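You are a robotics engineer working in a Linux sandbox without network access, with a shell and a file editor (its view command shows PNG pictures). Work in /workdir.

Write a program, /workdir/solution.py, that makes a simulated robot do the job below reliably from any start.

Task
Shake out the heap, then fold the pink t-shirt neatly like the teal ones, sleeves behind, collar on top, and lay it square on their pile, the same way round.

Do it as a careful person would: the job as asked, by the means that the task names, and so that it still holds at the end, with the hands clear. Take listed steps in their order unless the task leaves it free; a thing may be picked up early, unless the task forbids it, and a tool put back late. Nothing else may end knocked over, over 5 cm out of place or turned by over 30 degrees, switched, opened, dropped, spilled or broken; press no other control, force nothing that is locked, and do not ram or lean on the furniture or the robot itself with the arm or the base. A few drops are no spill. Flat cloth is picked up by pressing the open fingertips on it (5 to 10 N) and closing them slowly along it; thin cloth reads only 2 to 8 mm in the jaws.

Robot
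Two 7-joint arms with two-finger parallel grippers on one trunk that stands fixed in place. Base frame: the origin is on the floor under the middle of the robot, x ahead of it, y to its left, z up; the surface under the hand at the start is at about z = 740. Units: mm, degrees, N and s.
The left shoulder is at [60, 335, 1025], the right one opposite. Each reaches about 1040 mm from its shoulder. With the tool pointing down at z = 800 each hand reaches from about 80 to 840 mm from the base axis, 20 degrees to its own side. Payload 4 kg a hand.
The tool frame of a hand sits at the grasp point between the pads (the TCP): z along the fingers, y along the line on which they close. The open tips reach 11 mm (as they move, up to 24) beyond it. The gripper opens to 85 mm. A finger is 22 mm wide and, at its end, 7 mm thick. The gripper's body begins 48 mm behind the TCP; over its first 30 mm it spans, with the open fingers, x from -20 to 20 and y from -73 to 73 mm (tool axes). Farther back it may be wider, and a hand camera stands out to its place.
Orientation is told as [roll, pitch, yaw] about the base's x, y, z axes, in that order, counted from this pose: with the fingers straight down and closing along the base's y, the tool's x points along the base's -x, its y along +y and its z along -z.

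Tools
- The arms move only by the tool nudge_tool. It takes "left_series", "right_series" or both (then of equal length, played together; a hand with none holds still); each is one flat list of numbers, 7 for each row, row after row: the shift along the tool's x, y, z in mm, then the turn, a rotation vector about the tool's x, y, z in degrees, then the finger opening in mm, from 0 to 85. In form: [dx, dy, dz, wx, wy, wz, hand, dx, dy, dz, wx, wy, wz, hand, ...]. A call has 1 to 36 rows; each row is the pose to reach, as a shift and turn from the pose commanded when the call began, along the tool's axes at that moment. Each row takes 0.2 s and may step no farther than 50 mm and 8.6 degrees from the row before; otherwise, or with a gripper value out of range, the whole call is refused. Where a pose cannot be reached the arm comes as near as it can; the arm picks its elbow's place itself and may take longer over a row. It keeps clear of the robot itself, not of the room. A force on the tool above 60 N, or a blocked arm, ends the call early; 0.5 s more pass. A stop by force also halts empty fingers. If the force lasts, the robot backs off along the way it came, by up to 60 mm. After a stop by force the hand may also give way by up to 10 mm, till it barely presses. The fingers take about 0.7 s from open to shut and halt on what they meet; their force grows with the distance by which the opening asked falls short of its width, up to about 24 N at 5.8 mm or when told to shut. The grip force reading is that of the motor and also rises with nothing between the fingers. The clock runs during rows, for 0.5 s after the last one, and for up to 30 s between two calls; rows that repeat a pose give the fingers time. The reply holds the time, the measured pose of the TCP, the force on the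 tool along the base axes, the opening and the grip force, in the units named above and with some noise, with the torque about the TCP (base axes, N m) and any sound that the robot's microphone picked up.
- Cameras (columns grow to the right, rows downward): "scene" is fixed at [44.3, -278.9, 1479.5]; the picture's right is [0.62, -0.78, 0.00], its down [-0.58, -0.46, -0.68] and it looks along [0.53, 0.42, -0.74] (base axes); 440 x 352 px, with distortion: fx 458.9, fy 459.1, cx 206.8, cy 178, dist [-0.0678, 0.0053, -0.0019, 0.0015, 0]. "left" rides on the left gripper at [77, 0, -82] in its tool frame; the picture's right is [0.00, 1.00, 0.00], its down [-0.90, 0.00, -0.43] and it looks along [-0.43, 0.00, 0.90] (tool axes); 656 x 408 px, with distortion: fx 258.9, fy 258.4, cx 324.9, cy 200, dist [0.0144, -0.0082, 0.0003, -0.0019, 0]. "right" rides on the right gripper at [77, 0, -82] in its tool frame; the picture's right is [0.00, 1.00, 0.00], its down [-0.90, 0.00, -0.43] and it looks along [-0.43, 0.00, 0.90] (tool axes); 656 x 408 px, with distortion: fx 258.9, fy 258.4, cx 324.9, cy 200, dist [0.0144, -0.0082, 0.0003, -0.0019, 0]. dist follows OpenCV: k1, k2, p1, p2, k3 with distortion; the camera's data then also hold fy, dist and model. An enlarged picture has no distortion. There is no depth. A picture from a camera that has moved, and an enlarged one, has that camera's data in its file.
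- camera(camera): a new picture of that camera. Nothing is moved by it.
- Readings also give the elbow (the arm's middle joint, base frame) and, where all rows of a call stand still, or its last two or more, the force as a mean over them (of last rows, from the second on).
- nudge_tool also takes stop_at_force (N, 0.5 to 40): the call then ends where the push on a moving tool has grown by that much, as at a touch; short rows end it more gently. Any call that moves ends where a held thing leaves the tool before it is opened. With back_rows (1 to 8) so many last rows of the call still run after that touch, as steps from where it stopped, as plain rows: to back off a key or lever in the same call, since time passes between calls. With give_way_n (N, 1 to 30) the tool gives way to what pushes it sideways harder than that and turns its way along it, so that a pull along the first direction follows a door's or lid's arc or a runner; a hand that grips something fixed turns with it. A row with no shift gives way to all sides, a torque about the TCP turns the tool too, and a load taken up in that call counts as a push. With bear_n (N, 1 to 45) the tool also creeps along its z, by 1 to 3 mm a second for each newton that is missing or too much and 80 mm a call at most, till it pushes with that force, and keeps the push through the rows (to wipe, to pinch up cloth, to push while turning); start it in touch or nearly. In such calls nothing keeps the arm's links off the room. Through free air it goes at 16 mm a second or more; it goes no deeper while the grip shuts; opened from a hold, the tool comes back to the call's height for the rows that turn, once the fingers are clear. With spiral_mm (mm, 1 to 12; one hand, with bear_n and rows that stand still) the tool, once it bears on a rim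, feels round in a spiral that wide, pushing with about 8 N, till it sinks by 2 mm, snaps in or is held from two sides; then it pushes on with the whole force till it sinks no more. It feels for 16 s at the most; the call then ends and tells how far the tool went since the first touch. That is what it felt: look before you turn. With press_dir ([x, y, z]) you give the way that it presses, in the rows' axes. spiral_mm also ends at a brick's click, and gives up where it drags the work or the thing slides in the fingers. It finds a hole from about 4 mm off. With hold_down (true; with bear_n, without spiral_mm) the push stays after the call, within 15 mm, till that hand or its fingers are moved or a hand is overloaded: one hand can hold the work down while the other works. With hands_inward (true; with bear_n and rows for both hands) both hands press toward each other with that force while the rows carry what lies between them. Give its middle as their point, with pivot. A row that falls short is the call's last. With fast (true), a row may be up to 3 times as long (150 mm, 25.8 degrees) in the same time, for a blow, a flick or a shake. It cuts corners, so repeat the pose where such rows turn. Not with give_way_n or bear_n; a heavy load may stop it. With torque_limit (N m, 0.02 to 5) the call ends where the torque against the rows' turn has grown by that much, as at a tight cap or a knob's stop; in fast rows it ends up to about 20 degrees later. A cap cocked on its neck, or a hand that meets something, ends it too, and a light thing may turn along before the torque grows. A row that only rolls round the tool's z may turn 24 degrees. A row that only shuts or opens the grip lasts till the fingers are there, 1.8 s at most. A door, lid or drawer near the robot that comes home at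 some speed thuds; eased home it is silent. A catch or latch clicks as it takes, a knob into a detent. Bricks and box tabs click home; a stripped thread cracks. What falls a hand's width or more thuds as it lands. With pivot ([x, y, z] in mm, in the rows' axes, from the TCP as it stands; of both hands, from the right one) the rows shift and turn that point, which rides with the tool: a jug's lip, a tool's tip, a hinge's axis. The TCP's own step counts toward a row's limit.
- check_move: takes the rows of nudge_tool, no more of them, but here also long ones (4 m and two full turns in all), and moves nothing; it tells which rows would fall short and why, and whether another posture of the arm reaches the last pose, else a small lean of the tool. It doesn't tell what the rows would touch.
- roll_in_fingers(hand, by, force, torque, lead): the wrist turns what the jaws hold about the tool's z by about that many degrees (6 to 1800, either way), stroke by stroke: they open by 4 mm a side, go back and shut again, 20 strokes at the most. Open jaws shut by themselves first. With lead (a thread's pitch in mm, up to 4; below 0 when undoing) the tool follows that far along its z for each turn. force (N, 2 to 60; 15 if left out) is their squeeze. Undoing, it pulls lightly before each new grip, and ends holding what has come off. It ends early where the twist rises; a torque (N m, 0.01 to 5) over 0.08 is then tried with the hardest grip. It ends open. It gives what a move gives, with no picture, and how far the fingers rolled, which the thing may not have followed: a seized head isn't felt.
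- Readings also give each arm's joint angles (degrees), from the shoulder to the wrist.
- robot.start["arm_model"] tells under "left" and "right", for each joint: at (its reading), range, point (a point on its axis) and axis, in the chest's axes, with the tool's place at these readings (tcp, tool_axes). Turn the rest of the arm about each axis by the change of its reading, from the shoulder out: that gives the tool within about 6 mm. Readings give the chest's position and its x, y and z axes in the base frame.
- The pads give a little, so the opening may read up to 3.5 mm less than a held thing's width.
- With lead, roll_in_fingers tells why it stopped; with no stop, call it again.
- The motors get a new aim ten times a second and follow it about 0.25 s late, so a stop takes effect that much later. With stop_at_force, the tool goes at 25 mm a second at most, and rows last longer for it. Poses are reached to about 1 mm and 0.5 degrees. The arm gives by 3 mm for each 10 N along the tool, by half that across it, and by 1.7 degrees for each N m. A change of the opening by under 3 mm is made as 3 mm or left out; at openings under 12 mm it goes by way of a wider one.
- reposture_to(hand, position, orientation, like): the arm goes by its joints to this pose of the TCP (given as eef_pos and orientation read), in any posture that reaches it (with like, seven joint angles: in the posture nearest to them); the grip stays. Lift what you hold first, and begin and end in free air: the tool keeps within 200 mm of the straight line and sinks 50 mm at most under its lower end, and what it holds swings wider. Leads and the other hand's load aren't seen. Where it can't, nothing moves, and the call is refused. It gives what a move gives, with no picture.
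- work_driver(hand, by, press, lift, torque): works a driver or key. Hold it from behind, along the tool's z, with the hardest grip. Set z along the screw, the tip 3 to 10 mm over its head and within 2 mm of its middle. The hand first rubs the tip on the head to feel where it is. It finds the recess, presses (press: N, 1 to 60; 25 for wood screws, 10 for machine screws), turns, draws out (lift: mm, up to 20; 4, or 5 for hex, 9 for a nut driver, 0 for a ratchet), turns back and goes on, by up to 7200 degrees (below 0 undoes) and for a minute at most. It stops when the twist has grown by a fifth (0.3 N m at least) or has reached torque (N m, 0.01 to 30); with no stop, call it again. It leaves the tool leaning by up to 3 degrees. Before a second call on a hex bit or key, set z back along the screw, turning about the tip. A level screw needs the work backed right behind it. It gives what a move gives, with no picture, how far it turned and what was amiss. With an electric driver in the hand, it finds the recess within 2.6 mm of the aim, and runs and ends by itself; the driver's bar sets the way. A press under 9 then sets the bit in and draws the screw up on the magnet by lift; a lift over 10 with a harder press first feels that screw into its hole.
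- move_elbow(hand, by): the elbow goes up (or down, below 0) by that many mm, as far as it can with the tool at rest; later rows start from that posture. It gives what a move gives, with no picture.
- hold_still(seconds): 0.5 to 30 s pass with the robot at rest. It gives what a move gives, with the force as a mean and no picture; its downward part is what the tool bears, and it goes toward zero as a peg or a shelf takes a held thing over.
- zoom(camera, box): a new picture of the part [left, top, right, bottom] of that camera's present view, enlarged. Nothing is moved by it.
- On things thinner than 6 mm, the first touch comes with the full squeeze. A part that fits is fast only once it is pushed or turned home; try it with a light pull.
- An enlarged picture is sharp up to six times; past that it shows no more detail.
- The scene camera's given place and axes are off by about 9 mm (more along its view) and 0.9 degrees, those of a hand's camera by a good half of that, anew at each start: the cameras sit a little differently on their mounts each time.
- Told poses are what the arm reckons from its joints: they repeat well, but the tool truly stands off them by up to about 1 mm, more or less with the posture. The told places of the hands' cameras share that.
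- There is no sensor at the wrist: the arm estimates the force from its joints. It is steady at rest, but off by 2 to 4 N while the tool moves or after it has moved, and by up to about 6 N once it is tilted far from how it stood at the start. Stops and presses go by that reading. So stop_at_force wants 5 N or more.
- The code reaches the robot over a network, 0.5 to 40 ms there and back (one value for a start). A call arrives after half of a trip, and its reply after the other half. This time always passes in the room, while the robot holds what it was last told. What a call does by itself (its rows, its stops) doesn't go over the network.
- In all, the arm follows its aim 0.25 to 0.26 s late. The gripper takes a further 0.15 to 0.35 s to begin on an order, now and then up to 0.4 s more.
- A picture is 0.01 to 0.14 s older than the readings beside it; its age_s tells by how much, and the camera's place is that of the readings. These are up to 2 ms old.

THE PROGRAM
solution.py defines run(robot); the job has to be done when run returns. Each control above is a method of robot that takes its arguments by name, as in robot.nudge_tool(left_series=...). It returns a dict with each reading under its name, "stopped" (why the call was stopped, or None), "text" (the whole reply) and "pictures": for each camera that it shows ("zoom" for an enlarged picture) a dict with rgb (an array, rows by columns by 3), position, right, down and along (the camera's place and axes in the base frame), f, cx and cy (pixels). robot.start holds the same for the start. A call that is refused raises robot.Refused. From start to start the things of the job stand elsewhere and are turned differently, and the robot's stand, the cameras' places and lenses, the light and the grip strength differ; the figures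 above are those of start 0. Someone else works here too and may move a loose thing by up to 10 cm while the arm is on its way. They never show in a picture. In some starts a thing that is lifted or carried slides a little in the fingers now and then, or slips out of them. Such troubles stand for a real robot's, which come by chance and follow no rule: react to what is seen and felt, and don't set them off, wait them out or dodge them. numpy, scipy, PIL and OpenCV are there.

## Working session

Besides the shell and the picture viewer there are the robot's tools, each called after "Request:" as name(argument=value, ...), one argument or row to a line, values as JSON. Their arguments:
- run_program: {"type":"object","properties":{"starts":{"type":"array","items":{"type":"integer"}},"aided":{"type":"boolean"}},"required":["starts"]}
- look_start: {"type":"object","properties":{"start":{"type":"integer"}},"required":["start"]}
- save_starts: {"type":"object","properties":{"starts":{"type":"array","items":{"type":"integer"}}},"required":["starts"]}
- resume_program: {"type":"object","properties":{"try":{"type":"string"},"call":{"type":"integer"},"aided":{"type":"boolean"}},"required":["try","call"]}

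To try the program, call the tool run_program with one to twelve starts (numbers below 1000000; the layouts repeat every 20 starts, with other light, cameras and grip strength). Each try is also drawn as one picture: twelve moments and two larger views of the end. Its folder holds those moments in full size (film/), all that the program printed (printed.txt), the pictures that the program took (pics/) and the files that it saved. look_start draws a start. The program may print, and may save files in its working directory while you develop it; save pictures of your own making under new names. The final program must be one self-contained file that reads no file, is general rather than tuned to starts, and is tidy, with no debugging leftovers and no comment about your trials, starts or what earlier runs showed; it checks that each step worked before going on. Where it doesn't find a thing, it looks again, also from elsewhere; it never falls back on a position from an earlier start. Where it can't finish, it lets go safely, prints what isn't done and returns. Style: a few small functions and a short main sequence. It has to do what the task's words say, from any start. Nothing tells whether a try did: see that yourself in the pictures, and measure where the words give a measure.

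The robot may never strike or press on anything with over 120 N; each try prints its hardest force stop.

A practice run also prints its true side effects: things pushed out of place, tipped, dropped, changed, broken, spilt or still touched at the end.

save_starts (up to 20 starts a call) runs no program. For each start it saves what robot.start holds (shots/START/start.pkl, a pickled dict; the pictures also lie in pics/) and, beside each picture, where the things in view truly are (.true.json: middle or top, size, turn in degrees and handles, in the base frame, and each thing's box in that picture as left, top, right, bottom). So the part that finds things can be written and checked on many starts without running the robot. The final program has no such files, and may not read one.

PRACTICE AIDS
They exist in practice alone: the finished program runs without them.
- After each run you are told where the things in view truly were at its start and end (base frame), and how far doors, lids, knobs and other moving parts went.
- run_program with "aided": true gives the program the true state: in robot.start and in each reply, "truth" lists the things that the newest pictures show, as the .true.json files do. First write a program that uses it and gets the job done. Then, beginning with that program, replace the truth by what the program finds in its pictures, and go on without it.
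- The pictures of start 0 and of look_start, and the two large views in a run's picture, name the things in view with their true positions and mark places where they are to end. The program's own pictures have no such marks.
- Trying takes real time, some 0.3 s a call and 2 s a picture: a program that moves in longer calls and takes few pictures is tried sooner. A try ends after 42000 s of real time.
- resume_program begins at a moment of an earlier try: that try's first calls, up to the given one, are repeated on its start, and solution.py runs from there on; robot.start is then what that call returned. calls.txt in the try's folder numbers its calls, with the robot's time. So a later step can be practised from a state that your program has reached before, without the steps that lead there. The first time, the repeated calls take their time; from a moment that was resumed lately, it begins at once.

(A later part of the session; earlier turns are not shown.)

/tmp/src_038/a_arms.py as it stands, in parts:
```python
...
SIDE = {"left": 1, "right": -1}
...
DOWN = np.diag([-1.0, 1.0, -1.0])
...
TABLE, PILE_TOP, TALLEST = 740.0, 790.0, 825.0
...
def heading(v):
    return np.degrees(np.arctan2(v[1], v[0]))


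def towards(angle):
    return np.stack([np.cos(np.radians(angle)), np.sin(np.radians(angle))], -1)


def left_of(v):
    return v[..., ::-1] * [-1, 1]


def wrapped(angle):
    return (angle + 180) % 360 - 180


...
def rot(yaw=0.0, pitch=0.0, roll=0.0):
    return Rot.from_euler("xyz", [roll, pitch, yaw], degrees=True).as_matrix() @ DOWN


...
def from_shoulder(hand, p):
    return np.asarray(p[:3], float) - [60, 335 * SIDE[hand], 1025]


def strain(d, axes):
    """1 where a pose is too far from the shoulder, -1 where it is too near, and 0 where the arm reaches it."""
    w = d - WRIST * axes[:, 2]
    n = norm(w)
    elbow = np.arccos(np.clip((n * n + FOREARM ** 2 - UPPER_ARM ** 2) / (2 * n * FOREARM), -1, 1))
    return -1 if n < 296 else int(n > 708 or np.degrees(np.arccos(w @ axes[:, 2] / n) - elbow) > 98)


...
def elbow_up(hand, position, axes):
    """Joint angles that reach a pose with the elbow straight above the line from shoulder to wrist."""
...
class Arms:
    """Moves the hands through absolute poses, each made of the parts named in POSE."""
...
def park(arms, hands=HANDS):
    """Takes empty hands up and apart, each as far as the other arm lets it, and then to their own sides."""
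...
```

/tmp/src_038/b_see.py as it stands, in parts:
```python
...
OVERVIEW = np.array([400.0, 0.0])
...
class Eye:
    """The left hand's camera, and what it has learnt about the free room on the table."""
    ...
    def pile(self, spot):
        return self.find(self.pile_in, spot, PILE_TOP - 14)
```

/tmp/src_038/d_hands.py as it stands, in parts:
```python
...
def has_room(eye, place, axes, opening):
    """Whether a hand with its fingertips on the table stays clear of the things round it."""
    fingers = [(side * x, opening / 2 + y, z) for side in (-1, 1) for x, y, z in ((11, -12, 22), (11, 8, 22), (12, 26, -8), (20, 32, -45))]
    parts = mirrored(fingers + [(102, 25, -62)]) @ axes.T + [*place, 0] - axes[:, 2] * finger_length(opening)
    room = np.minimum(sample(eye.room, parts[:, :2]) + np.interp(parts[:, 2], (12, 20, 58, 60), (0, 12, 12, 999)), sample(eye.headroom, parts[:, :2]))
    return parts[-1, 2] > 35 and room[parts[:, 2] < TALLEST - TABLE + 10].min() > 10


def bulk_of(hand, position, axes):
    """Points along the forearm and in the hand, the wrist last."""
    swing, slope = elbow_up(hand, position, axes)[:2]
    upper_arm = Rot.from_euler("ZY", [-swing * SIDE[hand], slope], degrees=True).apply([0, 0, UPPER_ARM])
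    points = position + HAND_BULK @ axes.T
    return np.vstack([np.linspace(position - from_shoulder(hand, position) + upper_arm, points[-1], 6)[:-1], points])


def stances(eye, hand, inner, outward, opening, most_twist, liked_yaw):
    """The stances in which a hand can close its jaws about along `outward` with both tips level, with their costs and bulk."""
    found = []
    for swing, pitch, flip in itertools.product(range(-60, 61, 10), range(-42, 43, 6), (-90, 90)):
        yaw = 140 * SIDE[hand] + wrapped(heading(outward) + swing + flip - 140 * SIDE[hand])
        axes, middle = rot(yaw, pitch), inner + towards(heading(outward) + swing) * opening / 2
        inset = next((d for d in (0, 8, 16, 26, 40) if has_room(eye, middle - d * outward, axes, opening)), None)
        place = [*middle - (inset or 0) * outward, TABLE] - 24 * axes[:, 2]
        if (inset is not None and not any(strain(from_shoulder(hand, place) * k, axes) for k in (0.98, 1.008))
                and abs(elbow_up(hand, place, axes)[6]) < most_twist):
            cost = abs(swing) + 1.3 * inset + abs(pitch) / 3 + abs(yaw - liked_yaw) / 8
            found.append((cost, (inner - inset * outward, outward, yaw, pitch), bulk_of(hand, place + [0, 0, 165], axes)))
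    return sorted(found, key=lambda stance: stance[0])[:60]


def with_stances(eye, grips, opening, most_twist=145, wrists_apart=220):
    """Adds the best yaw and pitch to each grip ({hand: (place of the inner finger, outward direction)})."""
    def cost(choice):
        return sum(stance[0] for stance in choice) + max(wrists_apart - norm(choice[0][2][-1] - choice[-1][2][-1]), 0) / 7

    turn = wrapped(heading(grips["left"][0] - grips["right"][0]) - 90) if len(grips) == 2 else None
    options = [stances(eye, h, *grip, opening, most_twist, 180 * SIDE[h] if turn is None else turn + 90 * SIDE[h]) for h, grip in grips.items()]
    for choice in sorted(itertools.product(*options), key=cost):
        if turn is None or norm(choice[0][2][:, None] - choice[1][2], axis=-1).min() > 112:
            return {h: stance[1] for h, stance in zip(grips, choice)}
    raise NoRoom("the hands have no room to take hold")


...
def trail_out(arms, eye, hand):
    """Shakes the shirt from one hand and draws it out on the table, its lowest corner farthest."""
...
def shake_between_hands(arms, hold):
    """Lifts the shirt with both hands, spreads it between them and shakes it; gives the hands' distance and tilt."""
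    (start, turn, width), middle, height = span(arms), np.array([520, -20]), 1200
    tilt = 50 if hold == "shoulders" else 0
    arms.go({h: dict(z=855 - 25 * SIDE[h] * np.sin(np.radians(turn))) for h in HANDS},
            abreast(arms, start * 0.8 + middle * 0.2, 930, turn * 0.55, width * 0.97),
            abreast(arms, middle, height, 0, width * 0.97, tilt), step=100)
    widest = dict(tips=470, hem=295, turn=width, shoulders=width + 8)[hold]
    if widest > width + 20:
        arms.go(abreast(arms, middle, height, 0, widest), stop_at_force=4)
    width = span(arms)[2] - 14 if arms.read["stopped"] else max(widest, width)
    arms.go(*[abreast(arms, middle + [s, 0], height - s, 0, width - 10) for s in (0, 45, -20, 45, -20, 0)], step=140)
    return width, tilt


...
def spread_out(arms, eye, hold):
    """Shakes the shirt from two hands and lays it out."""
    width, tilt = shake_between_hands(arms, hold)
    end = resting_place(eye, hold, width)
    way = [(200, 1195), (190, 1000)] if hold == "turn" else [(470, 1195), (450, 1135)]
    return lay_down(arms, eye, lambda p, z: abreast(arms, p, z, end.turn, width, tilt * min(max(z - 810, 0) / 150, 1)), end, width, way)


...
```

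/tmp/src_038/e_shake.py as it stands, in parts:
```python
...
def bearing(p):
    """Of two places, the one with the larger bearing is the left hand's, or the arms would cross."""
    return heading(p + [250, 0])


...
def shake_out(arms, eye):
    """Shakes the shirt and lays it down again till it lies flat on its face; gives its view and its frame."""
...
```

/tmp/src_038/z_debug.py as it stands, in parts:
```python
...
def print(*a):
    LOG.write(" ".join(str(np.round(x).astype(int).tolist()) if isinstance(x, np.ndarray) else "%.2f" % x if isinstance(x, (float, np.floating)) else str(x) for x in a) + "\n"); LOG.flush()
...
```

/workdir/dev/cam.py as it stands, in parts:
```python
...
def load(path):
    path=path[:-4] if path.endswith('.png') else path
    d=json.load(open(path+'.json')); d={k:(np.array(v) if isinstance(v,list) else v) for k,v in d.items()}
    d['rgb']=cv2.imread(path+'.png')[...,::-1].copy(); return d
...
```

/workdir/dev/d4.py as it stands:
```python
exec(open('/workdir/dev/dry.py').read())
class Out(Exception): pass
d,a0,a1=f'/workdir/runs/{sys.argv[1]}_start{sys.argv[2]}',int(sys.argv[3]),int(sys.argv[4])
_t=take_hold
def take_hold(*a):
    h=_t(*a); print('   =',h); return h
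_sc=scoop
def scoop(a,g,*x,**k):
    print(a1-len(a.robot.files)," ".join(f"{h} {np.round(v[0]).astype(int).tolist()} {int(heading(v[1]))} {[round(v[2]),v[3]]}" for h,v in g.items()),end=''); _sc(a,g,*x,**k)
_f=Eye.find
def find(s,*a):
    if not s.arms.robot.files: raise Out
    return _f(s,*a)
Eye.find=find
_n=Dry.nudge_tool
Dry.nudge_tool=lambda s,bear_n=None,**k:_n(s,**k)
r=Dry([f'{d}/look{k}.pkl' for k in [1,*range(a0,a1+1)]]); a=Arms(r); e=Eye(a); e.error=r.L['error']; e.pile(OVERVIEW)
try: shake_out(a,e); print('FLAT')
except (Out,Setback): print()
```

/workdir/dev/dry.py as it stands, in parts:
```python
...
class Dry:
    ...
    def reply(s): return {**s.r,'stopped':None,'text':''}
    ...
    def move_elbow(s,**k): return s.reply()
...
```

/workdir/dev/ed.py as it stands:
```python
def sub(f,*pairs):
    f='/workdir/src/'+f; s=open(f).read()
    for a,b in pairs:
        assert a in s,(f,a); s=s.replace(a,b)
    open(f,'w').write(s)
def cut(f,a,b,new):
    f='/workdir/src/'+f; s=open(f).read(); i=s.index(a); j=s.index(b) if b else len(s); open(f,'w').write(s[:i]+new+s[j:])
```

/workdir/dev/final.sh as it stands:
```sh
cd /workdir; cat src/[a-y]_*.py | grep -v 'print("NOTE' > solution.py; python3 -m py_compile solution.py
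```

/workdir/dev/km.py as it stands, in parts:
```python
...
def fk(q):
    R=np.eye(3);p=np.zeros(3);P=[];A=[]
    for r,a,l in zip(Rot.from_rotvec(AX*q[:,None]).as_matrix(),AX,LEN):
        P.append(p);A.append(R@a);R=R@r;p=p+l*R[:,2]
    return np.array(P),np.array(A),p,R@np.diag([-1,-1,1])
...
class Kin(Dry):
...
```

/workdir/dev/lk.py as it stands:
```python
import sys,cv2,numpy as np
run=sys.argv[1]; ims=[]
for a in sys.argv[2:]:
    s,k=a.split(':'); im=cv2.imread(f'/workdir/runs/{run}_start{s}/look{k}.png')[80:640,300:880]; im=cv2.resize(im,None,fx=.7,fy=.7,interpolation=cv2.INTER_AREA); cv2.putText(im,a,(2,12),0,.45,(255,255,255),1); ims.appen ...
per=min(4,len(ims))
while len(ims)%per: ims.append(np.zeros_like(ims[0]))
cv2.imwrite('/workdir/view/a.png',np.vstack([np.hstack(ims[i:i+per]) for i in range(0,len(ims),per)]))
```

```bash
cd /workdir; cat > /tmp/e1.py <<'E'
exec(open('/workdir/dev/ed.py').read())
cut('d_hands.py','def stances(','def with_stances(','''def elbow_drift(joints):
    """How far the arm may swing its elbow outward by itself, as it does to get round a straight wrist."""
    ahead, inward = joints[5] * towards(joints[4])
    return max(-inward, 0) * 180 / max(ahead + 28, 8)


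def stances(eye, hand, inner, outward, opening, most_twist, liked_yaw):
    """The stances in which a hand can close its jaws about along `outward` with both tips level, with their costs and bulk."""
    found = []
    for swing, pitch, flip in itertools.product(range(-60, 61, 10), range(-42, 43, 6), (-90, 90)):
        yaw = 140 * SIDE[hand] + wrapped(heading(outward) + swing + flip - 140 * SIDE[hand])
        axes, middle = rot(yaw, pitch), inner + towards(heading(outward) + swing) * opening / 2
        inset = next((d for d in (0, 8, 16, 26, 40) if has_room(eye, middle - d * outward, axes, opening)), None)
        place = [*middle - (inset or 0) * outward, TABLE] - 24 * axes[:, 2]
        if inset is None or any(strain(from_shoulder(hand, place) * k, axes) for k in (0.98, 1.008)):
            continue
        joints, bulk = elbow_up(hand, place, axes), bulk_of(hand, place + [0, 0, 165], axes)
        drift = elbow_drift(joints) if hand == "right" else 0
        if abs(joints[6]) < most_twist and bulk[0, 1] - drift > eye.arms.wall + 85:
            cost = abs(swing) + 1.3 * inset + abs(pitch) / 3 + abs(yaw - liked_yaw) / 8 + drift / 4
            found.append((cost, (inner - inset * outward, outward, yaw, pitch), bulk))
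    return sorted(found, key=lambda stance: stance[0])[:60]


''')
sub('d_hands.py',('Points along the forearm and in the hand, the wrist last.','Points along the forearm and in the hand, the elbow first and the wrist last.'))
E
cat dev/off.py; for s in 108 118; do python3 dev/d4.py 038 $s 2 14 > /tmp/old$s.txt 2>&1; done; python3 /tmp/e1.py; sh dev/final.sh; for s in 108 118; do python3 dev/d4.py 038 $s 2 14 > /tmp/new$s.txt 2>&1; diff /tmp/old$s.txt /tmp/new$s.txt; done; python3 -c "
import numpy as np
o=np.load('/tmp/sw.npy'); np.set_printoptions(suppress=True,linewidth=150)
k=o[o[:,5]-o[:,6]>-415]; print(k[np.argsort(k[:,7])[:6]].round())"
```

```text
import sys,os,pickle,glob,re,json,time
for f in sorted(glob.glob('/workdir/src/[a-y]_*.py')): exec(compile(open(f).read(),f,'exec'))
os.chdir('/workdir')
def runs(n): return sorted(glob.glob(f'/workdir/runs/{n}_*'),key=lambda d:int(re.findall(r'start(\d+)',d)[0]))
def num(d): return int(re.findall(r'start(\d+)',d)[0])
def px(p): return (int(round(CORNER[1]-p[1])),int(round(CORNER[0]-p[0])))
def sheet(ims,cols,out='/workdir/view/a.png'):
    H=max(i.shape[0] for i in ims);W=max(i.shape[1] for i in ims)
    ims=[np.pad(i,((0,H-i.shape[0]),(0,W-i.shape[1]),(0,0))) for i in ims]
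    while len(ims)%cols: ims.append(np.zeros_like(ims[0]))
    cv2.imwrite(out,np.vstack([np.hstack(ims[r:r+cols]) for r in range(0,len(ims),cols)])[...,::-1])
class FakeEye(Eye):
    def __init__(s,wide,zoom,error=np.zeros(2)):
        Eye.__init__(s,__import__("types").SimpleNamespace(wall=0)); s.w,s.z,s.error=wide,zoom,error
    def hover(s,*a): pass
    def picture(s,box=None):
        p=s.z if box else s.w; return {**p,'position':p['position']+image_plane(p)@s.error}
3c3
< 4 left [298, 76] 50 [140, -18] right [523, -122] 50 [-40, 6]   = tips
---
> 4 left [298, 76] 50 [140, -18] right [523, -122] 50 [-40, 0]   = tips
5,7c5,7
< 6 left [629, -72] -50 [30, -12] right [489, -223] -50 [-140, 30]   = shoulders
< 7 left [629, -68] -46 [34, -12] right [497, -225] -46 [-136, 24]   = shoulders
< 8 left [644, 99] 16 [106, 0] right [699, -91] 16 [-84, 18]   = hem
---
> 6 left [629, -72] -50 [70, 24] right [489, -223] -50 [-140, 0]   = shoulders
> 7 left [629, -68] -46 [74, 12] right [497, -225] -46 [-136, 0]   = shoulders
> 8 left [644, 99] 16 [106, 12] right [699, -91] 16 [-84, 6]   = hem
9c9
< 10 left [695, 114] 1 [92, 0] right [705, -89] 1 [-88, 18]   = shoulders
---
> 10 left [695, 114] 1 [92, 6] right [705, -89] 1 [-88, 12]   = shoulders
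[[ 705. -240. -167.   42. -299. -311.  102. -437.  -20.   -5.]
 [ 387. -316. -283.  -12. -368. -346.   53. -402.   13.  -12.]
 [ 368. -309.  -93.   12. -365. -344.   52. -397.   14.  -12.]
 [ 578. -316. -136.   18. -366. -355.   54. -395.   19.  -14.]
 [ 470. -326. -293.  -12. -369. -353.   44. -392.   20.  -12.]
 [ 461. -324.  -95.   12. -371. -355.   42. -390.   25.  -12.]]
```

```bash
cd /workdir; timeout 570 python3 dev/rb.py 038 | cut -c1-1100
```

```text
100: wall -508 1(013):T38 2(018):29 3(037):55 4(065):86 5(090):91u 6(113):82 7(136):102 8(158):107u 9(183):123 10(205):137 11(227):145 12(243):112 13(260):74 14(276):T38 15(280):39u 16(299):@41u
101: wall -599 1(013):T39 2(018):30 3(037):53 4(068):81u 5(092):130 6(115):142 7(136):136 8(157):145 9(174):112 10(191):77 11(208):T38 12(212):41u 13(231):@42u
103: wall -599 1(013):T38 2(022):29 3(041):54 4(073):67 5(096):124 6(119):108u 7(141):117u 8(159):115u 9(184):109 10(204):125u 11(225):118 12(248):125 13(271):127 14(290):138u 15(314):129 16(336):143 17(356):109 18(372):74 19(388):T38 20(392):40u 21(410):@38u
104: wall -555 1(013):T38 2(018):29 3(037):50 4(066):75 5(091):94u 6(115):126u 7(137):128 8(158):142u 9(178):133 10(198):149 11(215):112 12(231):76 13(248):T38 14(252):39u 15(271):@40u
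105: wall -512 1(013):T37 2(018):29 3(038):46 4(070):87 5(094):131u 6(120):129 7(143):135 8(166):142 9(188):145 10(205):109 11(222):74 12(239):T37 13(243):39u 14(262):@40u
106: wall -552 1(013):T36 2(018):28 3(037):58 4(066):70 5(090):116u 6(112):120u 7(136):102 8(158):123u 9(180):106 10(200):132u 11(221):115 12(232):122 13(252):130 14(271):135 15(291):138 16(310):142u 17(331):125 18(350):136 19(371):139 20(390):141 21(409):140 22(428):138u 23(449):128 24(467):134 25(486):142 26(502):107 27(518):70 28(533):T36 29(537):38u 30(555):@37u
107: wall -500 1(013):T36 2(018):28 3(037):52u 4(070):54u 5(101):109 6(125):78 7(146):119u 8(167):128 9(188):84 10(208):129u 11(233):123 12(255):130 13(278):135 14(302):140 15(324):141 16(343):144u 17(367):128 18(389):138 19(411):142 20(429):107 21(445):73 22(460):T36 23(465):54 24(472):54 25(486):51u 26(512):55 27(532):131u 28(555):124 29(576):141 30(598):144 31(616):109 32(632):74 33(647):T36 34(651):40u 35(669):@40u
108: wall -599 1(013):T38 2(018):29 3(037):52 4(064):68 5(088):96 6(110):95u 7(133):95u 8(156):114 9(177):135 10(197):145 11(215):107 12(221):107 13(236):57 14(257):102 15(277):139u 16(297):89 17(317):139u 18(336):131 19(356):138 20(366):138 21(385):148 22(402):115 23(418):77 24(434):T38 25(438):39u 26(456):@40u
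109: wall -511 1(013):T37 2(018):29 3(038):57u 4(067):91u 5(091):94u 6(114):77u 7(136):91 8(157):93 9(177):94 10(203):108u 11(228):89 12(249):91 13(270):103 14(285):56u 15(310):55 16(331):82 17(353):99 18(373):81 19(392):105u 20(411):105u 21(426):57u 22(451):92 23(470):104 24(490):84 25(509):103u 26(529):105u 27(543):60u 28(569):59u 29(593):98 30(612):83u 31(632):105u 32(652):104u 33(670):103u 34(682):102u 35(695):43u 36(709):58 37(724):52 38(738):59u 39(753):47 40(776):50 41(791):58 42(816):51 43(836):80 44(854):86 45(873):88 46(895):131u 47(917):117 48(927):125 49(948):144 50(970):145 51(986):111 52(1001):72 53(1017):T37 54(1021):38u 55(1038):@38u
111: wall -599 1(013):T37 2(018):29 3(037):44u 4(065):95 5(089):125u 6(112):128 7(133):142 8(154):144 9(175):147 10(195):110 11(212):74 12(228):T37 13(233):40u 14(251):@40u
118: wall -568 1(013):T39 2(018):30 3(037):59 4(066):116u 5(090):122 6(112):135 7(133):138 8(154):141 9(174):141 10(195):150u 11(216):137 12(236):145 13(255):150 14(272):113 15(288):79 16(304):T39 17(308):40u 18(327):@41u 19(346):T39 20(350):43u 21(368):@42u 22(386):T39 23(390):44u 24(396):44u 25(411):39 26(425):68u 27(448):60u 28(467):81u 29(486):142u 30(506):117 31(525):136 32(535):131 33(554):142 34(564):140 35(583):142 36(593):138 37(612):146u 38(632):111 39(650):140 40(660):147 41(676):111 42(691):75 43(707):T39 44(711):39u 45(729):@41u 46(738):@40u 47(753):47u 48(768):56 49(787):124u 50(806):147u 51(821):145u 52(841):128 53(859):153 54(874):116 55(890):116 56(905):115 57(920):116 58(936):116 59(951):115 60(957):115 61(971):63 62(992):91 63(1010):120u 64(1028):105 65(1048):109u 66(1067):125u 67(1086):120 68(1096):127 69(1114):142 70(1132):153 71(1148):152 72(1163):114 73(1178):77 74(1193):T39 75(1198):39u 76(1215):@40u
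119: wall -599 1(013):T38 2(018):30 3(037):59 4(070):91 5(093):128u 6(116):110 7(139):119u 8(161):120 9(172):127 10(193):136 11(213):142 12(233):146 13(249):110 14(265):77 15(282):T38 16(286):41u 17(304):@40u
```

```bash
cd /workdir; python3 - <<'E'
exec(open('/workdir/dev/ed.py').read())
sub('d_hands.py',('+ drift / 4','+ max(drift - 45, 0) / 2'))
E
sh dev/final.sh; for s in 108 118; do python3 dev/d4.py 038 $s 2 14 > /tmp/new$s.txt 2>&1; diff /tmp/old$s.txt /tmp/new$s.txt; done; python3 dev/d4.py 038 118 25 40;  python3 dev/lk.py 038 118:53 118:54 118:55 118:56 118:57 118:59 118:70 118:71
```

```text
5,6c5,6
< 6 left [629, -72] -50 [30, -12] right [489, -223] -50 [-140, 30]   = shoulders
< 7 left [629, -68] -46 [34, -12] right [497, -225] -46 [-136, 24]   = shoulders
---
> 6 left [629, -72] -50 [210, 12] right [489, -223] -50 [-140, 12]   = shoulders
> 7 left [629, -68] -46 [74, 12] right [497, -225] -46 [-136, 0]   = shoulders
25 right [534, -113] -46 [-137, 0]   = one
26 left [655, -59] -60 [20, -12] right [477, -159] -60 [-160, 24]   = shoulders
27 left [675, 99] 123 [34, 0] right [416, -88] 123 [-146, 0]   = tips
28 left [303, 141] 57 [148, 0] right [549, -22] 57 [-32, 0]   = hem
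29 left [685, 118] 7 [97, 0] right [711, -85] 7 [-83, 24]   = shoulders
30 left [368, 25] -168 [101, 0] right [418, -212] -168 [-79, 0]   = shoulders
32 left [354, 186] 170 [80, 0] right [324, -103] 170 [-100, 0]   = shoulders
34 left [385, 179] 165 [76, 0] right [335, -108] 165 [-104, 0]   = shoulders
36 left [714, 137] -12 [88, 6] right [653, -150] -12 [-102, 0]   = hem
37 left [693, 112] 2 [93, 0] right [704, -91] 2 [-87, 18]   = shoulders
38 left [366, 15] -173 [97, 0] right [435, -222] -173 [-83, 0]   = shoulders
FLAT
```

View /workdir/view/a.png

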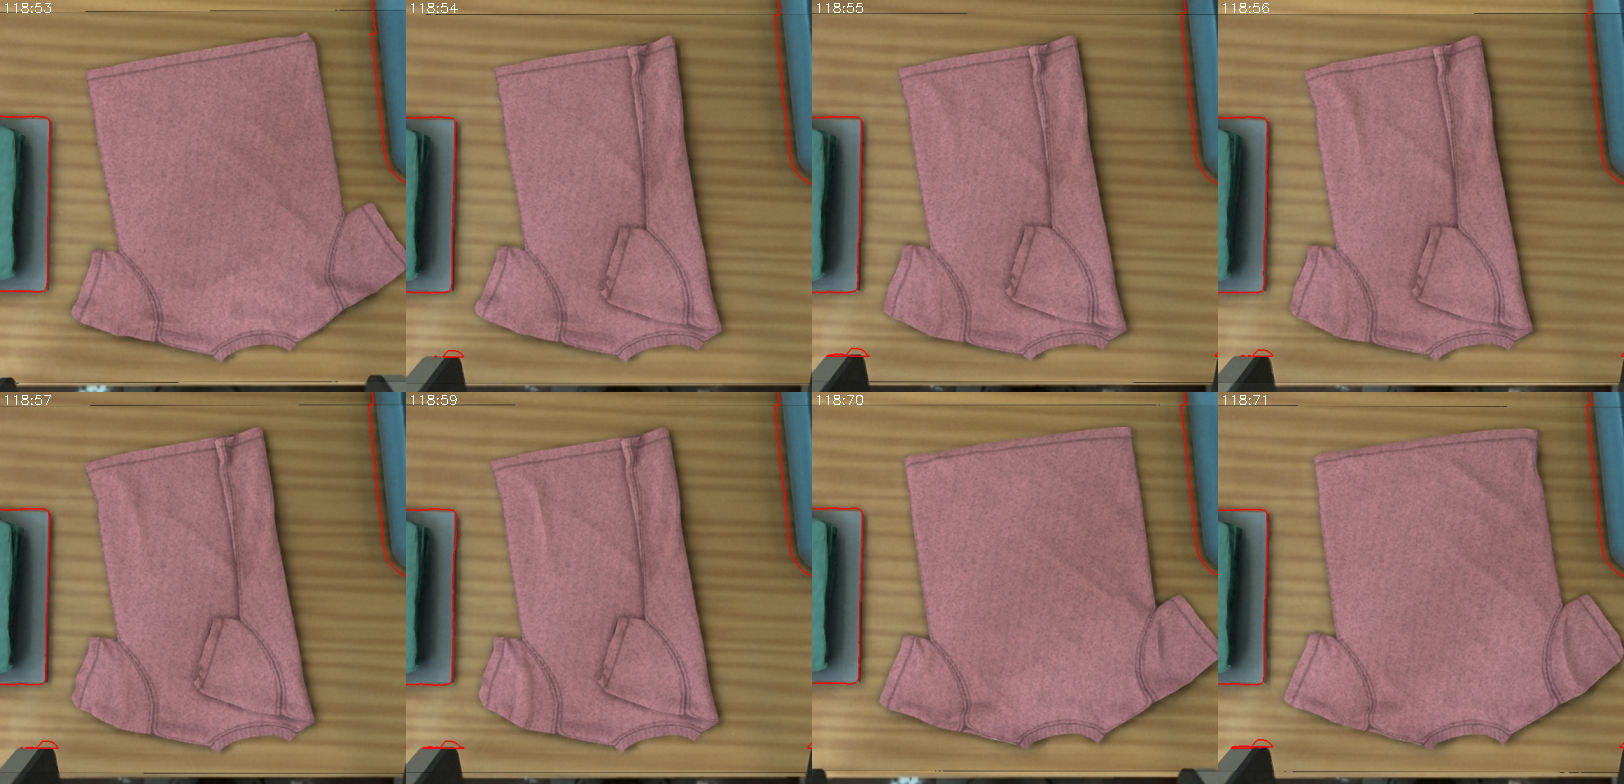

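```bash
cd /workdir; cat > dev/sw2.py <<'E'
__name__='x'
exec(open('/workdir/dev/km.py').read())
W=np.array([1,1,1,1,.7,.7,.7]); DAMP=.1; SUB=2
if os.environ.get('OLD'): elbow_drift=lambda j:0
class Out(Exception): pass
WORST=[0,None]; LAST=['']
_fo=follow
def follow(h,q,p,R):
    if h=='left': return q,0
    q,w=_fo(h,q,p,R); y=-335-fk(q)[0][3][1]
    if y<WORST[0]: WORST[:]=y,p.round()
    return q,w
_sc=scoop
def scoop(a,g,*x,**k):
    LAST[0]=" ".join(f"{h} {np.round(v[0]).astype(int).tolist()} {[round(v[2]),v[3]]}" for h,v in g.items()); _sc(a,g,*x,**k)
_f=Eye.find
def find(s,*a):
    if WORST[0]<s.arms.wall+115 and s.arms.wall: print(num(d),'left',len(s.arms.robot.files),'wall',s.arms.wall,'elbow',round(WORST[0]),'at',WORST[1],LAST[0],flush=True)
    WORST[0]=0
    if not s.arms.robot.files: raise Out
    return _f(s,*a)
Eye.find=find
Dry.check=lambda *a:None
ready_to_fold=lambda *a:False
for d in [f'/workdir/runs/{sys.argv[1]}_start{s}' for s in sys.argv[2:]]:
    fs=[f'{d}/look{k}.pkl' for k in range(1,int(os.environ.get('N',30))) if os.path.exists(f'{d}/look{k}.pkl')]
    fs=fs[:1]+[f for f in fs if not (L:=pickle.load(open(f,'rb'))).get('pile') and L['z']<760]
    r=Kin(fs); a=Arms(r); e=Eye(a); e.error=r.L['error']; park(a); e.pile(OVERVIEW)
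    while True:
        try: shake_out(a,e)
        except Setback: pass
        except Out: break
    print(num(d),'done',flush=True)
E
(timeout 560 python3 dev/sw2.py 038 108 118 100 105 101 > /tmp/a1.txt 2>&1 &  timeout 560 python3 dev/sw2.py 038 107 109 104 106 > /tmp/a2.txt 2>&1; wait); cat /tmp/a1.txt /tmp/a2.txt
```

```text
108 left 17 wall -599 elbow -489 at [ 361. -280.  960.] left [629, -68] [74, 12] right [497, -225] [-136, 0]
108 done
118 left 3 wall -568 elbow -467 at [ 343. -182.  864.] left [655, -59] [20, -12] right [477, -159] [-160, 24]
118 left 2 wall -568 elbow -561 at [ 343. -265.  960.] left [675, 99] [34, 0] right [416, -88] [-146, 0]
118 done
100 left 6 wall -507 elbow -422 at [ 349. -142.  864.] left [638, -96] [193, 12] right [438, -137] [-167, 18]
100 left 5 wall -507 elbow -498 at [ 349. -227.  960.] left [353, 133] [102, 0] right [400, -153] [-78, 0]
100 done
105 done
101 done
107 left 17 wall -498 elbow -384 at [ 356. -207.  912.] left [345, 87] [103, 0] right [392, -160] [-77, 0]
107 left 12 wall -499 elbow -390 at [ 356. -165.  864.] left [661, 127] [101, 0] right [702, -73] [-89, 18]
107 left 11 wall -499 elbow -425 at [ 356. -249.  960.] left [361, 115] [103, 0] right [436, -196] [-77, 0]
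107 done
109 done
104 done
106 done
```

```bash
cd /workdir; python3 - <<'E'
s=open('dev/sw2.py').read()
s=s.replace("Dry.check=lambda","""def move_elbow(s,hand,by):
    q=np.radians(s.r['right_joint angles']); P,A,p0,R0=fk(q); z0=P[3][2]; y0=P[3][1]
    for _ in range(200):
        P,A,p,R=fk(q); J=np.hstack([np.cross(A,p-P)/1000,A]).T; n=np.linalg.svd(J)[2][-1]
        fix=np.linalg.pinv(J)@np.r_[(p0-p)/1000,Rot.from_matrix(R0@R.T).as_rotvec()]
        c=max((q+fix+k*.03*n for k in (-1,1)),key=lambda c:fk(c)[0][3][2])
        if fk(c)[0][3][2]<=fk(q+fix)[0][3][2] or P[3][2]>z0+by: break
        q=c
    s.upd('right',q)
    if os.environ.get('V'): print('      tuck',round(-335-y0),'->',round(-335-fk(q)[0][3][1]))
    return s.reply()
Kin.move_elbow=move_elbow
_nt=Kin.nudge_tool
def nt(s,**k):
    r=_nt(s,**k)
    if os.environ.get('V') and 'right_series' in k: print('    ',np.round(r['right_eef_pos']),np.round(r['right_orientation']),round(r['right_elbow'][1]),np.round(r['right_joint angles']))
    return r
Kin.nudge_tool=nt
Dry.check=lambda""")
open('dev/sw2.py','w').write(s)
E
(V=1 timeout 560 python3 dev/sw2.py 038 108 118  > /tmp/a1.txt 2>&1 &  V=1 timeout 560 python3 dev/sw2.py 038 107 100 > /tmp/a2.txt 2>&1; wait); grep -h -B14 wall /tmp/a1.txt /tmp/a2.txt | cut -c1-150; grep -c tuck /tmp/a1.txt /tmp/a2.txt
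```

```text
/tmp/a1.txt:7
/tmp/a2.txt:54
```

```bash
cd /workdir; grep -h done /tmp/a1.txt /tmp/a2.txt; grep -h -B3 -A3 'tuck' /tmp/a1.txt | cut -c1-150 | head -60; (OLD=1 timeout 560 python3 dev/sw2.py 038 108 118  > /tmp/a1.txt 2>&1 &  timeout 560 python3 dev/sw2.py 035 40 41 42 49 50 51 52 53 54 55 56 57 > /tmp/a2.txt 2>&1; wait); cat /tmp/a1.txt /tmp/a2.txt | cut -c1-150
```

```text
108 done
118 done
107 done
100 done
     [ 520. -122. 1200.] [ 50.  26. -97.] -348 [ 16.  -6. -17. 107.  31.  30.  16.]
     [ 840.  -97. 1195.] [ 50.  23. -79.] -350 [ -3.  41. -38.  49.  20.  43.  67.]
     [ 393. -242.  774.] [ -0.  16. -79.] -466 [-27.  42. -41. 125.  24.  24.  73.]
      tuck -466 -> -331
     [ 361. -252.  864.] [ -0.  16. -79.] -320 [  6.  20.   8. 127. -29.  41. 126.]
     [ 361. -280.  960.] [ -0.  16. -79.] -327 [  7.   9.  14. 117. -20.  61. 119.]
     [ 513. -241.  865.] [   0.    0. -136.] -289 [12. 32. -0. 99.  0. 49. 32.]
--
     [ 520. -124. 1200.] [ 50.  24. -96.] -352 [ 23.  -6. -11. 107.  32.  31.  19.]
     [ 838.  -73. 1195.] [ 50.  21. -75.] -334 [  0.  42. -35.  46.  15.  45.  74.]
     [ 399. -242.  774.] [  0.  16. -75.] -449 [-24.  42. -37. 123.  19.  26.  82.]
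      tuck -449 -> -327
     [ 367. -254.  864.] [  0.  16. -75.] -321 [  6.  21.   7. 124. -26.  42. 127.]
     [ 367. -280.  960.] [  0.  16. -75.] -327 [  6.  10.  12. 115. -19.  62. 121.]
     [722. -95. 865.] [ -0.  18. -84.] -255 [ 12.  64.   0.  34. -18.  80.  87.]
--
     [ 520. -125. 1200.] [ 50.  18. -89.] -355 [ 28.  -6.  -4. 106.  26.  32.  34.]
     [ 838.  -74. 1195.] [ 50.  15. -68.] -318 [  3.  42. -25.  43.   3.  48.  89.]
     [ 399. -242.  774.] [ -0.  15. -68.] -415 [-17.  40. -28. 121.   6.  27. 100.]
      tuck -415 -> -322
     [ 368. -255.  864.] [ -0.  15. -68.] -319 [  6.  22.   7. 123. -24.  44. 131.]
     [ 368. -280.  960.] [ -0.  15. -70.] -326 [  6.  11.  12. 114. -18.  63. 125.]
     [ 760. -151.  865.] [  1. -13. -51.] -208 [ 20.  65.  -0.  32.  12.  78. 107.]
--
     [ 520. -124. 1200.] [ 50.  17. -88.] -346 [ 14.  -6. -17. 106.  20.  31.  41.]
     [ 841. -104. 1195.] [ 50.  14. -79.] -316 [  4.  39. -25.  47.  16.  45.  72.]
     [ 377. -178.  774.] [  0.  15. -79.] -386 [-11.  39. -33. 126.  15.  19.  71.]
      tuck -386 -> -283
     [ 343. -183.  864.] [  0.  15. -79.] -284 [ 22.  19.  11. 128. -33.  37. 116.]
     [ 343. -265.  960.] [  0.  15. -79.] -322 [ 16.   7.  20. 120. -20.  60. 116.]
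     [ 484. -263.  865.] [  0.   0. -56.] -301 [ 10.  29.   0. 105.  -0.  46. 114.]
--
     [ 841. -105. 1195.] [ 50.  15. -81.] -291 [ 10.  38. -11.  48.   3.  43.  75.]
     [ 377. -178.  774.] [  0.  15. -81.] -363 [ -6.  37. -27. 127.   2.  17.  81.]
     [ 344. -184.  864.] [  0.  15. -81.] -380 [-16.  22. -38. 129.  -3.  31.  81.]
      tuck -380 -> -303
     [ 344. -265.  960.] [  0.  15. -81.] -331 [  5.   6.   7. 120. -18.  58. 112.]
     [ 403. -224.  865.] [  0.   0. -81.] -286 [ 18.  22.   0. 118.  -0.  40.  81.]
     [ 426. -220.  762.] [  0.   0. -80.] -259 [ 17.  37.  -0. 119.   0.  24.  82.]
--
     [ 520. -117. 1200.] [ 50.  21. -88.] -356 [ 28.  -6.  -3. 107.  21.  29.  36.]
     [ 851.  -72. 1195.] [ 50.  17. -76.] -296 [  8.  42. -19.  42.   4.  46.  78.]
     [ 391. -170.  774.] [  0.  19. -76.] -393 [-12.  41. -32. 123.   4.  21.  87.]
      tuck -393 -> -286
     [ 358. -177.  864.] [  0.  19. -76.] -286 [ 18.  22.  10. 125. -36.  41. 124.]
     [ 358. -267.  960.] [  0.  19. -76.] -322 [ 10.  10.  18. 117. -24.  63. 124.]
     [656. -41. 865.] [  0.   6. -24.] -181 [ 24.  63.   0.  34.  -4.  87. 133.]
--
     [ 520. -123. 1200.] [ 49.  27. -99.] -323 [-12.  -8. -41. 107.  22.  28.  23.]
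     [ 841. -103. 1195.] [ 49.  23. -90.] -346 [ -2.  41. -44.  51.  41.  44.  43.]
     [ 377. -177.  774.] [  0.  16. -90.] -426 [-19.  42. -45. 129.  44.  19.  32.]
      tuck -426 -> -285
     [ 343. -182.  864.] [  0.  16. -90.] -282 [ 24.  18.  13. 131. -37.  33. 111.]
     [ 343. -265.  960.] [  0.  16. -90.] -323 [ 19.   5.  24. 122. -21.  57. 107.]
     [403. -69. 865.] [   0.    0. -146.] -208 [ 38.  29.  -0. 104.   0.  46.  -4.]
108 left 18 wall -599 elbow -554 at [ 492. -244.  763.] left [629, -72] [30, -12] right [489, -223] [-140, 30]
108 done
118 left 3 wall -568 elbow -567 at [ 496. -180.  930.] left [655, -59] [30, -18] right [477, -159] [-140, 30]
118 done
40 done
41 done
42 done
49 left 19 wall -518 elbow -471 at [ 462.  -87. 1065.] left [569, 35] [6, 0] right [372, 17] [-174, 24]
49 left 12 wall -518 elbow -468 at [ 543. -121. 1065.] left [768, -16] [198, 30] right [569, -76] [-162, 30]
49 done
50 done
51 done
52 done
53 done
54 done
55 left 0 wall -553 elbow -507 at [ 556. -142.  998.] left [769, -47] [190, 30] right [574, -112] [-160, 36]
55 done
56 done
57 done
```

```bash
cd /workdir; cat > dev/sw3.py <<'E'
src=open('/workdir/dev/sw2.py').read().split("for d in [f'/workdir/runs")[0]
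exec(src)
Eye.find=_f
if os.environ.get('PATCH'): exec(open(os.environ['PATCH']).read())
r=Kin(['/workdir/runs/035_start49/look1.pkl']); a=Arms(r); e=Eye(a); e.error=r.L['error']; park(a); e.pile(OVERVIEW); a.wall=-500
e.room[:]=500; e.headroom[:]=500
cachef='/tmp/grips%s.pkl'%sys.argv[1]
if not os.path.exists(cachef):
    rng=np.random.default_rng(int(sys.argv[1])); G=[]
    while len(G)<260:
        c=np.array([rng.uniform(380,740),rng.uniform(-150,120)]); t=rng.uniform(-100,100); w=rng.uniform(185,330)
        l,rr=c+w/2*left_of(towards(t)),c-w/2*left_of(towards(t))
        if not(320<l[0]<800 and 320<rr[0]<800) or bearing(l)<bearing(rr)-3: continue
        o=towards(t)*rng.choice([-1,1]); g=dict(left=(l,o),right=(rr,o))
        if len(G)%5==0: g=dict(right=(rr,towards(rng.uniform(0,360))))
        try: G.append((with_stances(e,g,46),'one' if len(g)==1 else rng.choice(['hem','shoulders','turn'],p=[.45,.45,.1])))
        except NoRoom: pass
    pickle.dump(G,open(cachef,'wb'))
res=[]
for g,hold in pickle.load(open(cachef,'rb')):
    WORST[0]=0; scoop(a,g,46)
    trail_out(a,e,'right') if hold=='one' else spread_out(a,e,hold)
    park(a); res.append(WORST[0])
    if WORST[0]<-420: print(hold,round(WORST[0]),WORST[1],LAST[0])
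print(np.percentile(res,[0,1,2,5,10,50]).round())
E
(timeout 570 python3 dev/sw3.py 1 > /tmp/a1.txt 2>&1 & timeout 570 python3 dev/sw3.py 2 > /tmp/a2.txt 2>&1; wait); cat /tmp/a1.txt /tmp/a2.txt
```

```text
hem -488 [ 518.  -90. 1065.] left [710, 13] [3, -12] right [517, 3] [-177, 30]
hem -469 [ 484. -103. 1132.] left [540, 12] [-2, -6] right [342, 20] [-182, 24]
hem -475 [ 516.  -92. 1110.] left [696, 54] [7, -6] right [505, 32] [-173, 30]
hem -452 [ 491. -124. 1065.] left [715, -46] [2, -18] right [457, -8] [-188, 24]
[-488. -459. -395. -371. -370. -335.]
hem -508 [ 506. -186.  998.] left [733, -128] [187, 30] right [491, -158] [-173, 24]
shoulders -459 [ 523. -187.  930.] left [773, -85] [191, 30] right [514, -136] [-169, 24]
shoulders -435 [ 500. -241.  930.] left [786, -105] [196, 42] right [475, -193] [-164, 18]
hem -437 [ 487. -112. 1110.] left [589, -4] [9, 0] right [389, -36] [-171, 18]
hem -433 [ 469. -186.  998.] left [722, -98] [186, 30] right [425, -128] [-174, 18]
hem -450 [ 481. -108. 1133.] left [516, -8] [2, 6] right [324, -16] [-178, 18]
[-508. -442. -429. -375. -371. -337.]
```

```bash
cd /workdir; python3 - <<'E'
exec(open('/workdir/dev/ed.py').read())
sub('d_hands.py',('930, turn * 0.55, width * 0.97),','930, turn * 0.55, width * 0.97, 0),'))
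E
(timeout 570 python3 dev/sw3.py 1 > /tmp/a1.txt 2>&1 & timeout 570 python3 dev/sw3.py 2 > /tmp/a2.txt 2>&1; wait); cat /tmp/a1.txt /tmp/a2.txt
```

```text
turn -497 [ 522. -131. 1065.] left [726, -115] [175, 24] right [533, -97] [-185, 30]
hem -458 [ 519. -103. 1132.] left [710, 13] [3, -12] right [517, 3] [-177, 30]
hem -457 [ 484. -103. 1132.] left [540, 12] [-2, -6] right [342, 20] [-182, 24]
shoulders -429 [ 520. -127. 1200.] left [752, -78] [170, 24] right [539, -41] [-190, 36]
hem -452 [ 516.  -92. 1110.] left [696, 54] [7, -6] right [505, 32] [-173, 30]
[-497. -454. -397. -372. -370. -337.]
hem -450 [ 506. -186.  998.] left [733, -128] [187, 30] right [491, -158] [-173, 24]
hem -441 [ 487. -112. 1110.] left [589, -4] [9, 0] right [389, -36] [-171, 18]
hem -459 [ 481. -108. 1133.] left [516, -8] [2, 6] right [324, -16] [-178, 18]
[-459. -422. -397. -375. -371. -337.]
```

```bash
cd /workdir; cat > /tmp/t.py <<'E'
src=open('/workdir/dev/sw3.py').read().split("cachef=")[0]
exec(src)
_f2=follow
def follow(h,q,p,R):
    q,w=_f2(h,q,p,R)
    if h=='right': print(p.round(),np.round(Rot.from_matrix(R@DOWN).as_euler('xyz',degrees=True)),round(-335-fk(q)[0][3][1]),np.degrees(q).round(),np.round(elbow_up(h,p,R))[4:])
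    return q,w
np.set_printoptions(suppress=True,linewidth=170)
for g in (dict(left=(np.array([710.,13]),towards(-87),3,-12),right=(np.array([517.,3]),towards(-87),-177,30)),dict(left=(np.array([516.,-8]),towards(-88),2,6),right=(np.array([324.,-16]),towards(-88),-178,18))):
    scoop(a,g,46); shake_between_hands(a,'turn'); park(a); print()
E
python3 /tmp/t.py
```

```text
[508. -21. 865.] [   0.   30. -177.] -155 [ 52.  33.   8. 108.  44.  22. -81.] [ 53.  25. -90.]
[508. -21. 821.] [   0.   30. -177.] -113 [ 57.  39.  16. 110.  46.  14. -86.] [  67.   22. -105.]
[508. -21. 777.] [   0.   30. -177.] -68 [ 62.  46.  23. 111.  46.   6. -90.] [  84.   20. -123.]
[508. -21. 762.] [   0.   30. -177.] -51 [ 64.  49.  26. 111.  45.   3. -92.] [  89.   20. -129.]
[508. -21. 762.] [   0.   30. -176.] -49 [ 64.  49.  27. 112.  46.   2. -91.] [  91.   20. -129.]
[507. -16. 763.] [   0.   30. -177.] -49 [ 64.  49.  26. 111.  45.   3. -92.] [  88.   20. -127.]
[506. -11. 763.] [   0.   30. -176.] -50 [ 64.  49.  26. 111.  45.   3. -92.] [  87.   20. -126.]
[506.  -7. 763.] [   0.   30. -177.] -50 [ 64.  49.  25. 110.  45.   5. -92.] [  84.   21. -125.]
[505.  -2. 764.] [   0.   30. -176.] -50 [ 64.  49.  24. 109.  45.   5. -92.] [  84.   21. -124.]
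[505.   2. 764.] [   0.   30. -177.] -50 [ 64.  49.  23. 108.  44.   7. -92.] [  81.   21. -122.]
[505.   2. 764.] [   0.   30. -176.] -50 [ 64.  49.  24. 109.  45.   6. -92.] [  82.   21. -122.]
[505.   2. 797.] [   0.   30. -176.] -80 [ 61.  44.  19. 109.  45.  11. -89.] [  71.   22. -110.]
[505.   2. 830.] [   0.   30. -176.] -112 [ 58.  39.  14. 108.  45.  17. -86.] [ 60.  24. -99.]
[509. -19. 863.] [   0.   27. -163.] -195 [ 39.  32.  -4. 111.  49.  18. -70.] [ 39.  18. -60.]
[512. -41. 897.] [   0.   24. -150.] -288 [ 13.  30. -31. 110.  47.  25. -47.] [ 5. 21. -8.]
[516. -63. 930.] [   0.   21. -137.] -372 [ -9.  34. -56. 104.  42.  39. -23.] [-10.  32.  23.]
[517. -77. 998.] [   0.   21. -125.] -428 [-22.  36. -74.  96.  38.  54.  -4.] [-15.  47.  41.]
[ 518.  -90. 1065.] [   0.   21. -113.] -456 [-27.  39. -85.  85.  35.  69.  11.] [-18.  63.  54.]
[ 519. -104. 1132.] [   0.   21. -101.] -457 [-26.  42. -92.  72.  34.  85.  25.] [-19.  80.  65.]
[ 520. -117. 1200.] [ -0.  21. -89.] -431 [-20.  42. -94.  54.  34. 102.  39.] [-21.  99.  74.]
[ 520. -115. 1200.] [ -0.  21. -89.] -297 [ 13.  24.   0.  52. -21.  99.  73.] [-21.  99.  73.]
[ 565. -115. 1155.] [ -0.  21. -89.] -292 [ 12.  30.   0.  51. -21.  95.  76.] [-21.  95.  76.]
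[ 500. -115. 1220.] [  0.  22. -89.] -300 [ 14.  21.   0.  53. -21. 100.  72.] [-21. 101.  72.]
[ 565. -115. 1155.] [ -0.  21. -89.] -292 [ 12.  30.   0.  51. -21.  95.  76.] [-21.  95.  76.]
[ 500. -115. 1220.] [  0.  22. -89.] -300 [ 14.  21.   0.  53. -21. 100.  72.] [-21. 101.  72.]
[ 520. -115. 1200.] [ -0.  21. -89.] -297 [ 13.  24.   0.  52. -21.  99.  73.] [-21.  99.  73.]

[318. -39. 865.] [   0.   18. -178.] -196 [ 65.  21.   5. 123.  29.  29. -82.] [ 32.  30. -87.]
[318. -39. 821.] [   0.   18. -178.] -151 [ 69.  28.  11. 126.  31.  20. -87.] [ 44.  23. -99.]
[318. -39. 777.] [   0.   18. -178.] -101 [ 73.  36.  17. 127.  33.  10. -90.] [  63.   17. -120.]
[318. -39. 762.] [   0.   18. -178.] -82 [ 75.  39.  19. 128.  33.   7. -91.] [  72.   16. -129.]
[318. -39. 762.] [   0.   18. -177.] -81 [ 75.  39.  19. 128.  33.   6. -91.] [  73.   16. -129.]
[318. -35. 763.] [   0.   18. -178.] -81 [ 75.  39.  19. 127.  33.   7. -91.] [  69.   17. -126.]
[317. -30. 764.] [   0.   18. -177.] -82 [ 75.  38.  18. 127.  33.   8. -91.] [  68.   17. -124.]
[317. -25. 764.] [   0.   18. -178.] -81 [ 75.  39.  17. 126.  32.   9. -91.] [  65.   17. -123.]
[317. -21. 764.] [   0.   18. -177.] -81 [ 75.  39.  17. 125.  32.   9. -91.] [  64.   17. -121.]
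[317. -16. 764.] [   0.   18. -178.] -80 [ 75.  39.  16. 124.  32.  10. -92.] [  61.   18. -120.]
[317. -16. 764.] [   0.   18. -177.] -81 [ 75.  39.  16. 125.  32.  10. -91.] [  62.   18. -120.]
[317. -16. 797.] [   0.   18. -177.] -115 [ 72.  33.  13. 124.  32.  16. -89.] [  48.   21. -105.]
[317. -16. 830.] [   0.   18. -177.] -149 [ 69.  28.   8. 123.  30.  23. -87.] [ 38.  26. -94.]
[341. -48. 880.] [   0.   20. -158.] -234 [ 50.  18.  -5. 128.  37.  21. -65.] [ 28.  21. -56.]
[365. -79. 930.] [   0.   21. -138.] -309 [ 14.  15. -34. 130.  33.  19. -34.] [-3. 24.  5.]
[404. -89. 998.] [   0.   21. -126.] -396 [-26.  19. -73. 115.  22.  40.  -3.] [-13.  42.  33.]
[ 443.  -98. 1065.] [   0.   21. -114.] -451 [-37.  27. -87.  98.  22.  61.  14.] [-17.  60.  51.]
[ 481. -108. 1132.] [   0.   21. -102.] -459 [-32.  34. -89.  79.  25.  80.  27.] [-19.  78.  64.]
[ 520. -118. 1200.] [  0.  21. -90.] -426 [-20.  39. -87.  54.  29. 100.  42.] [-21.  99.  73.]
[ 520. -116. 1200.] [  0.  21. -90.] -296 [ 13.  24.   0.  52. -21.  99.  73.] [-21.  99.  73.]
[ 565. -116. 1155.] [  0.  21. -90.] -291 [ 12.  30.   0.  51. -21.  95.  76.] [-21.  95.  76.]
[ 500. -116. 1220.] [  1.  21. -89.] -299 [ 14.  21.   0.  53. -21. 100.  72.] [-21. 100.  72.]
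[ 565. -116. 1155.] [  0.  21. -90.] -291 [ 12.  30.   0.  51. -21.  95.  76.] [-21.  95.  76.]
[ 500. -116. 1220.] [  1.  21. -89.] -299 [ 14.  21.   0.  53. -21. 100.  72.] [-21. 100.  72.]
[ 520. -116. 1200.] [  0.  21. -90.] -296 [ 13.  24.   0.  52. -21.  99.  73.] [-21.  99.  73.]
```

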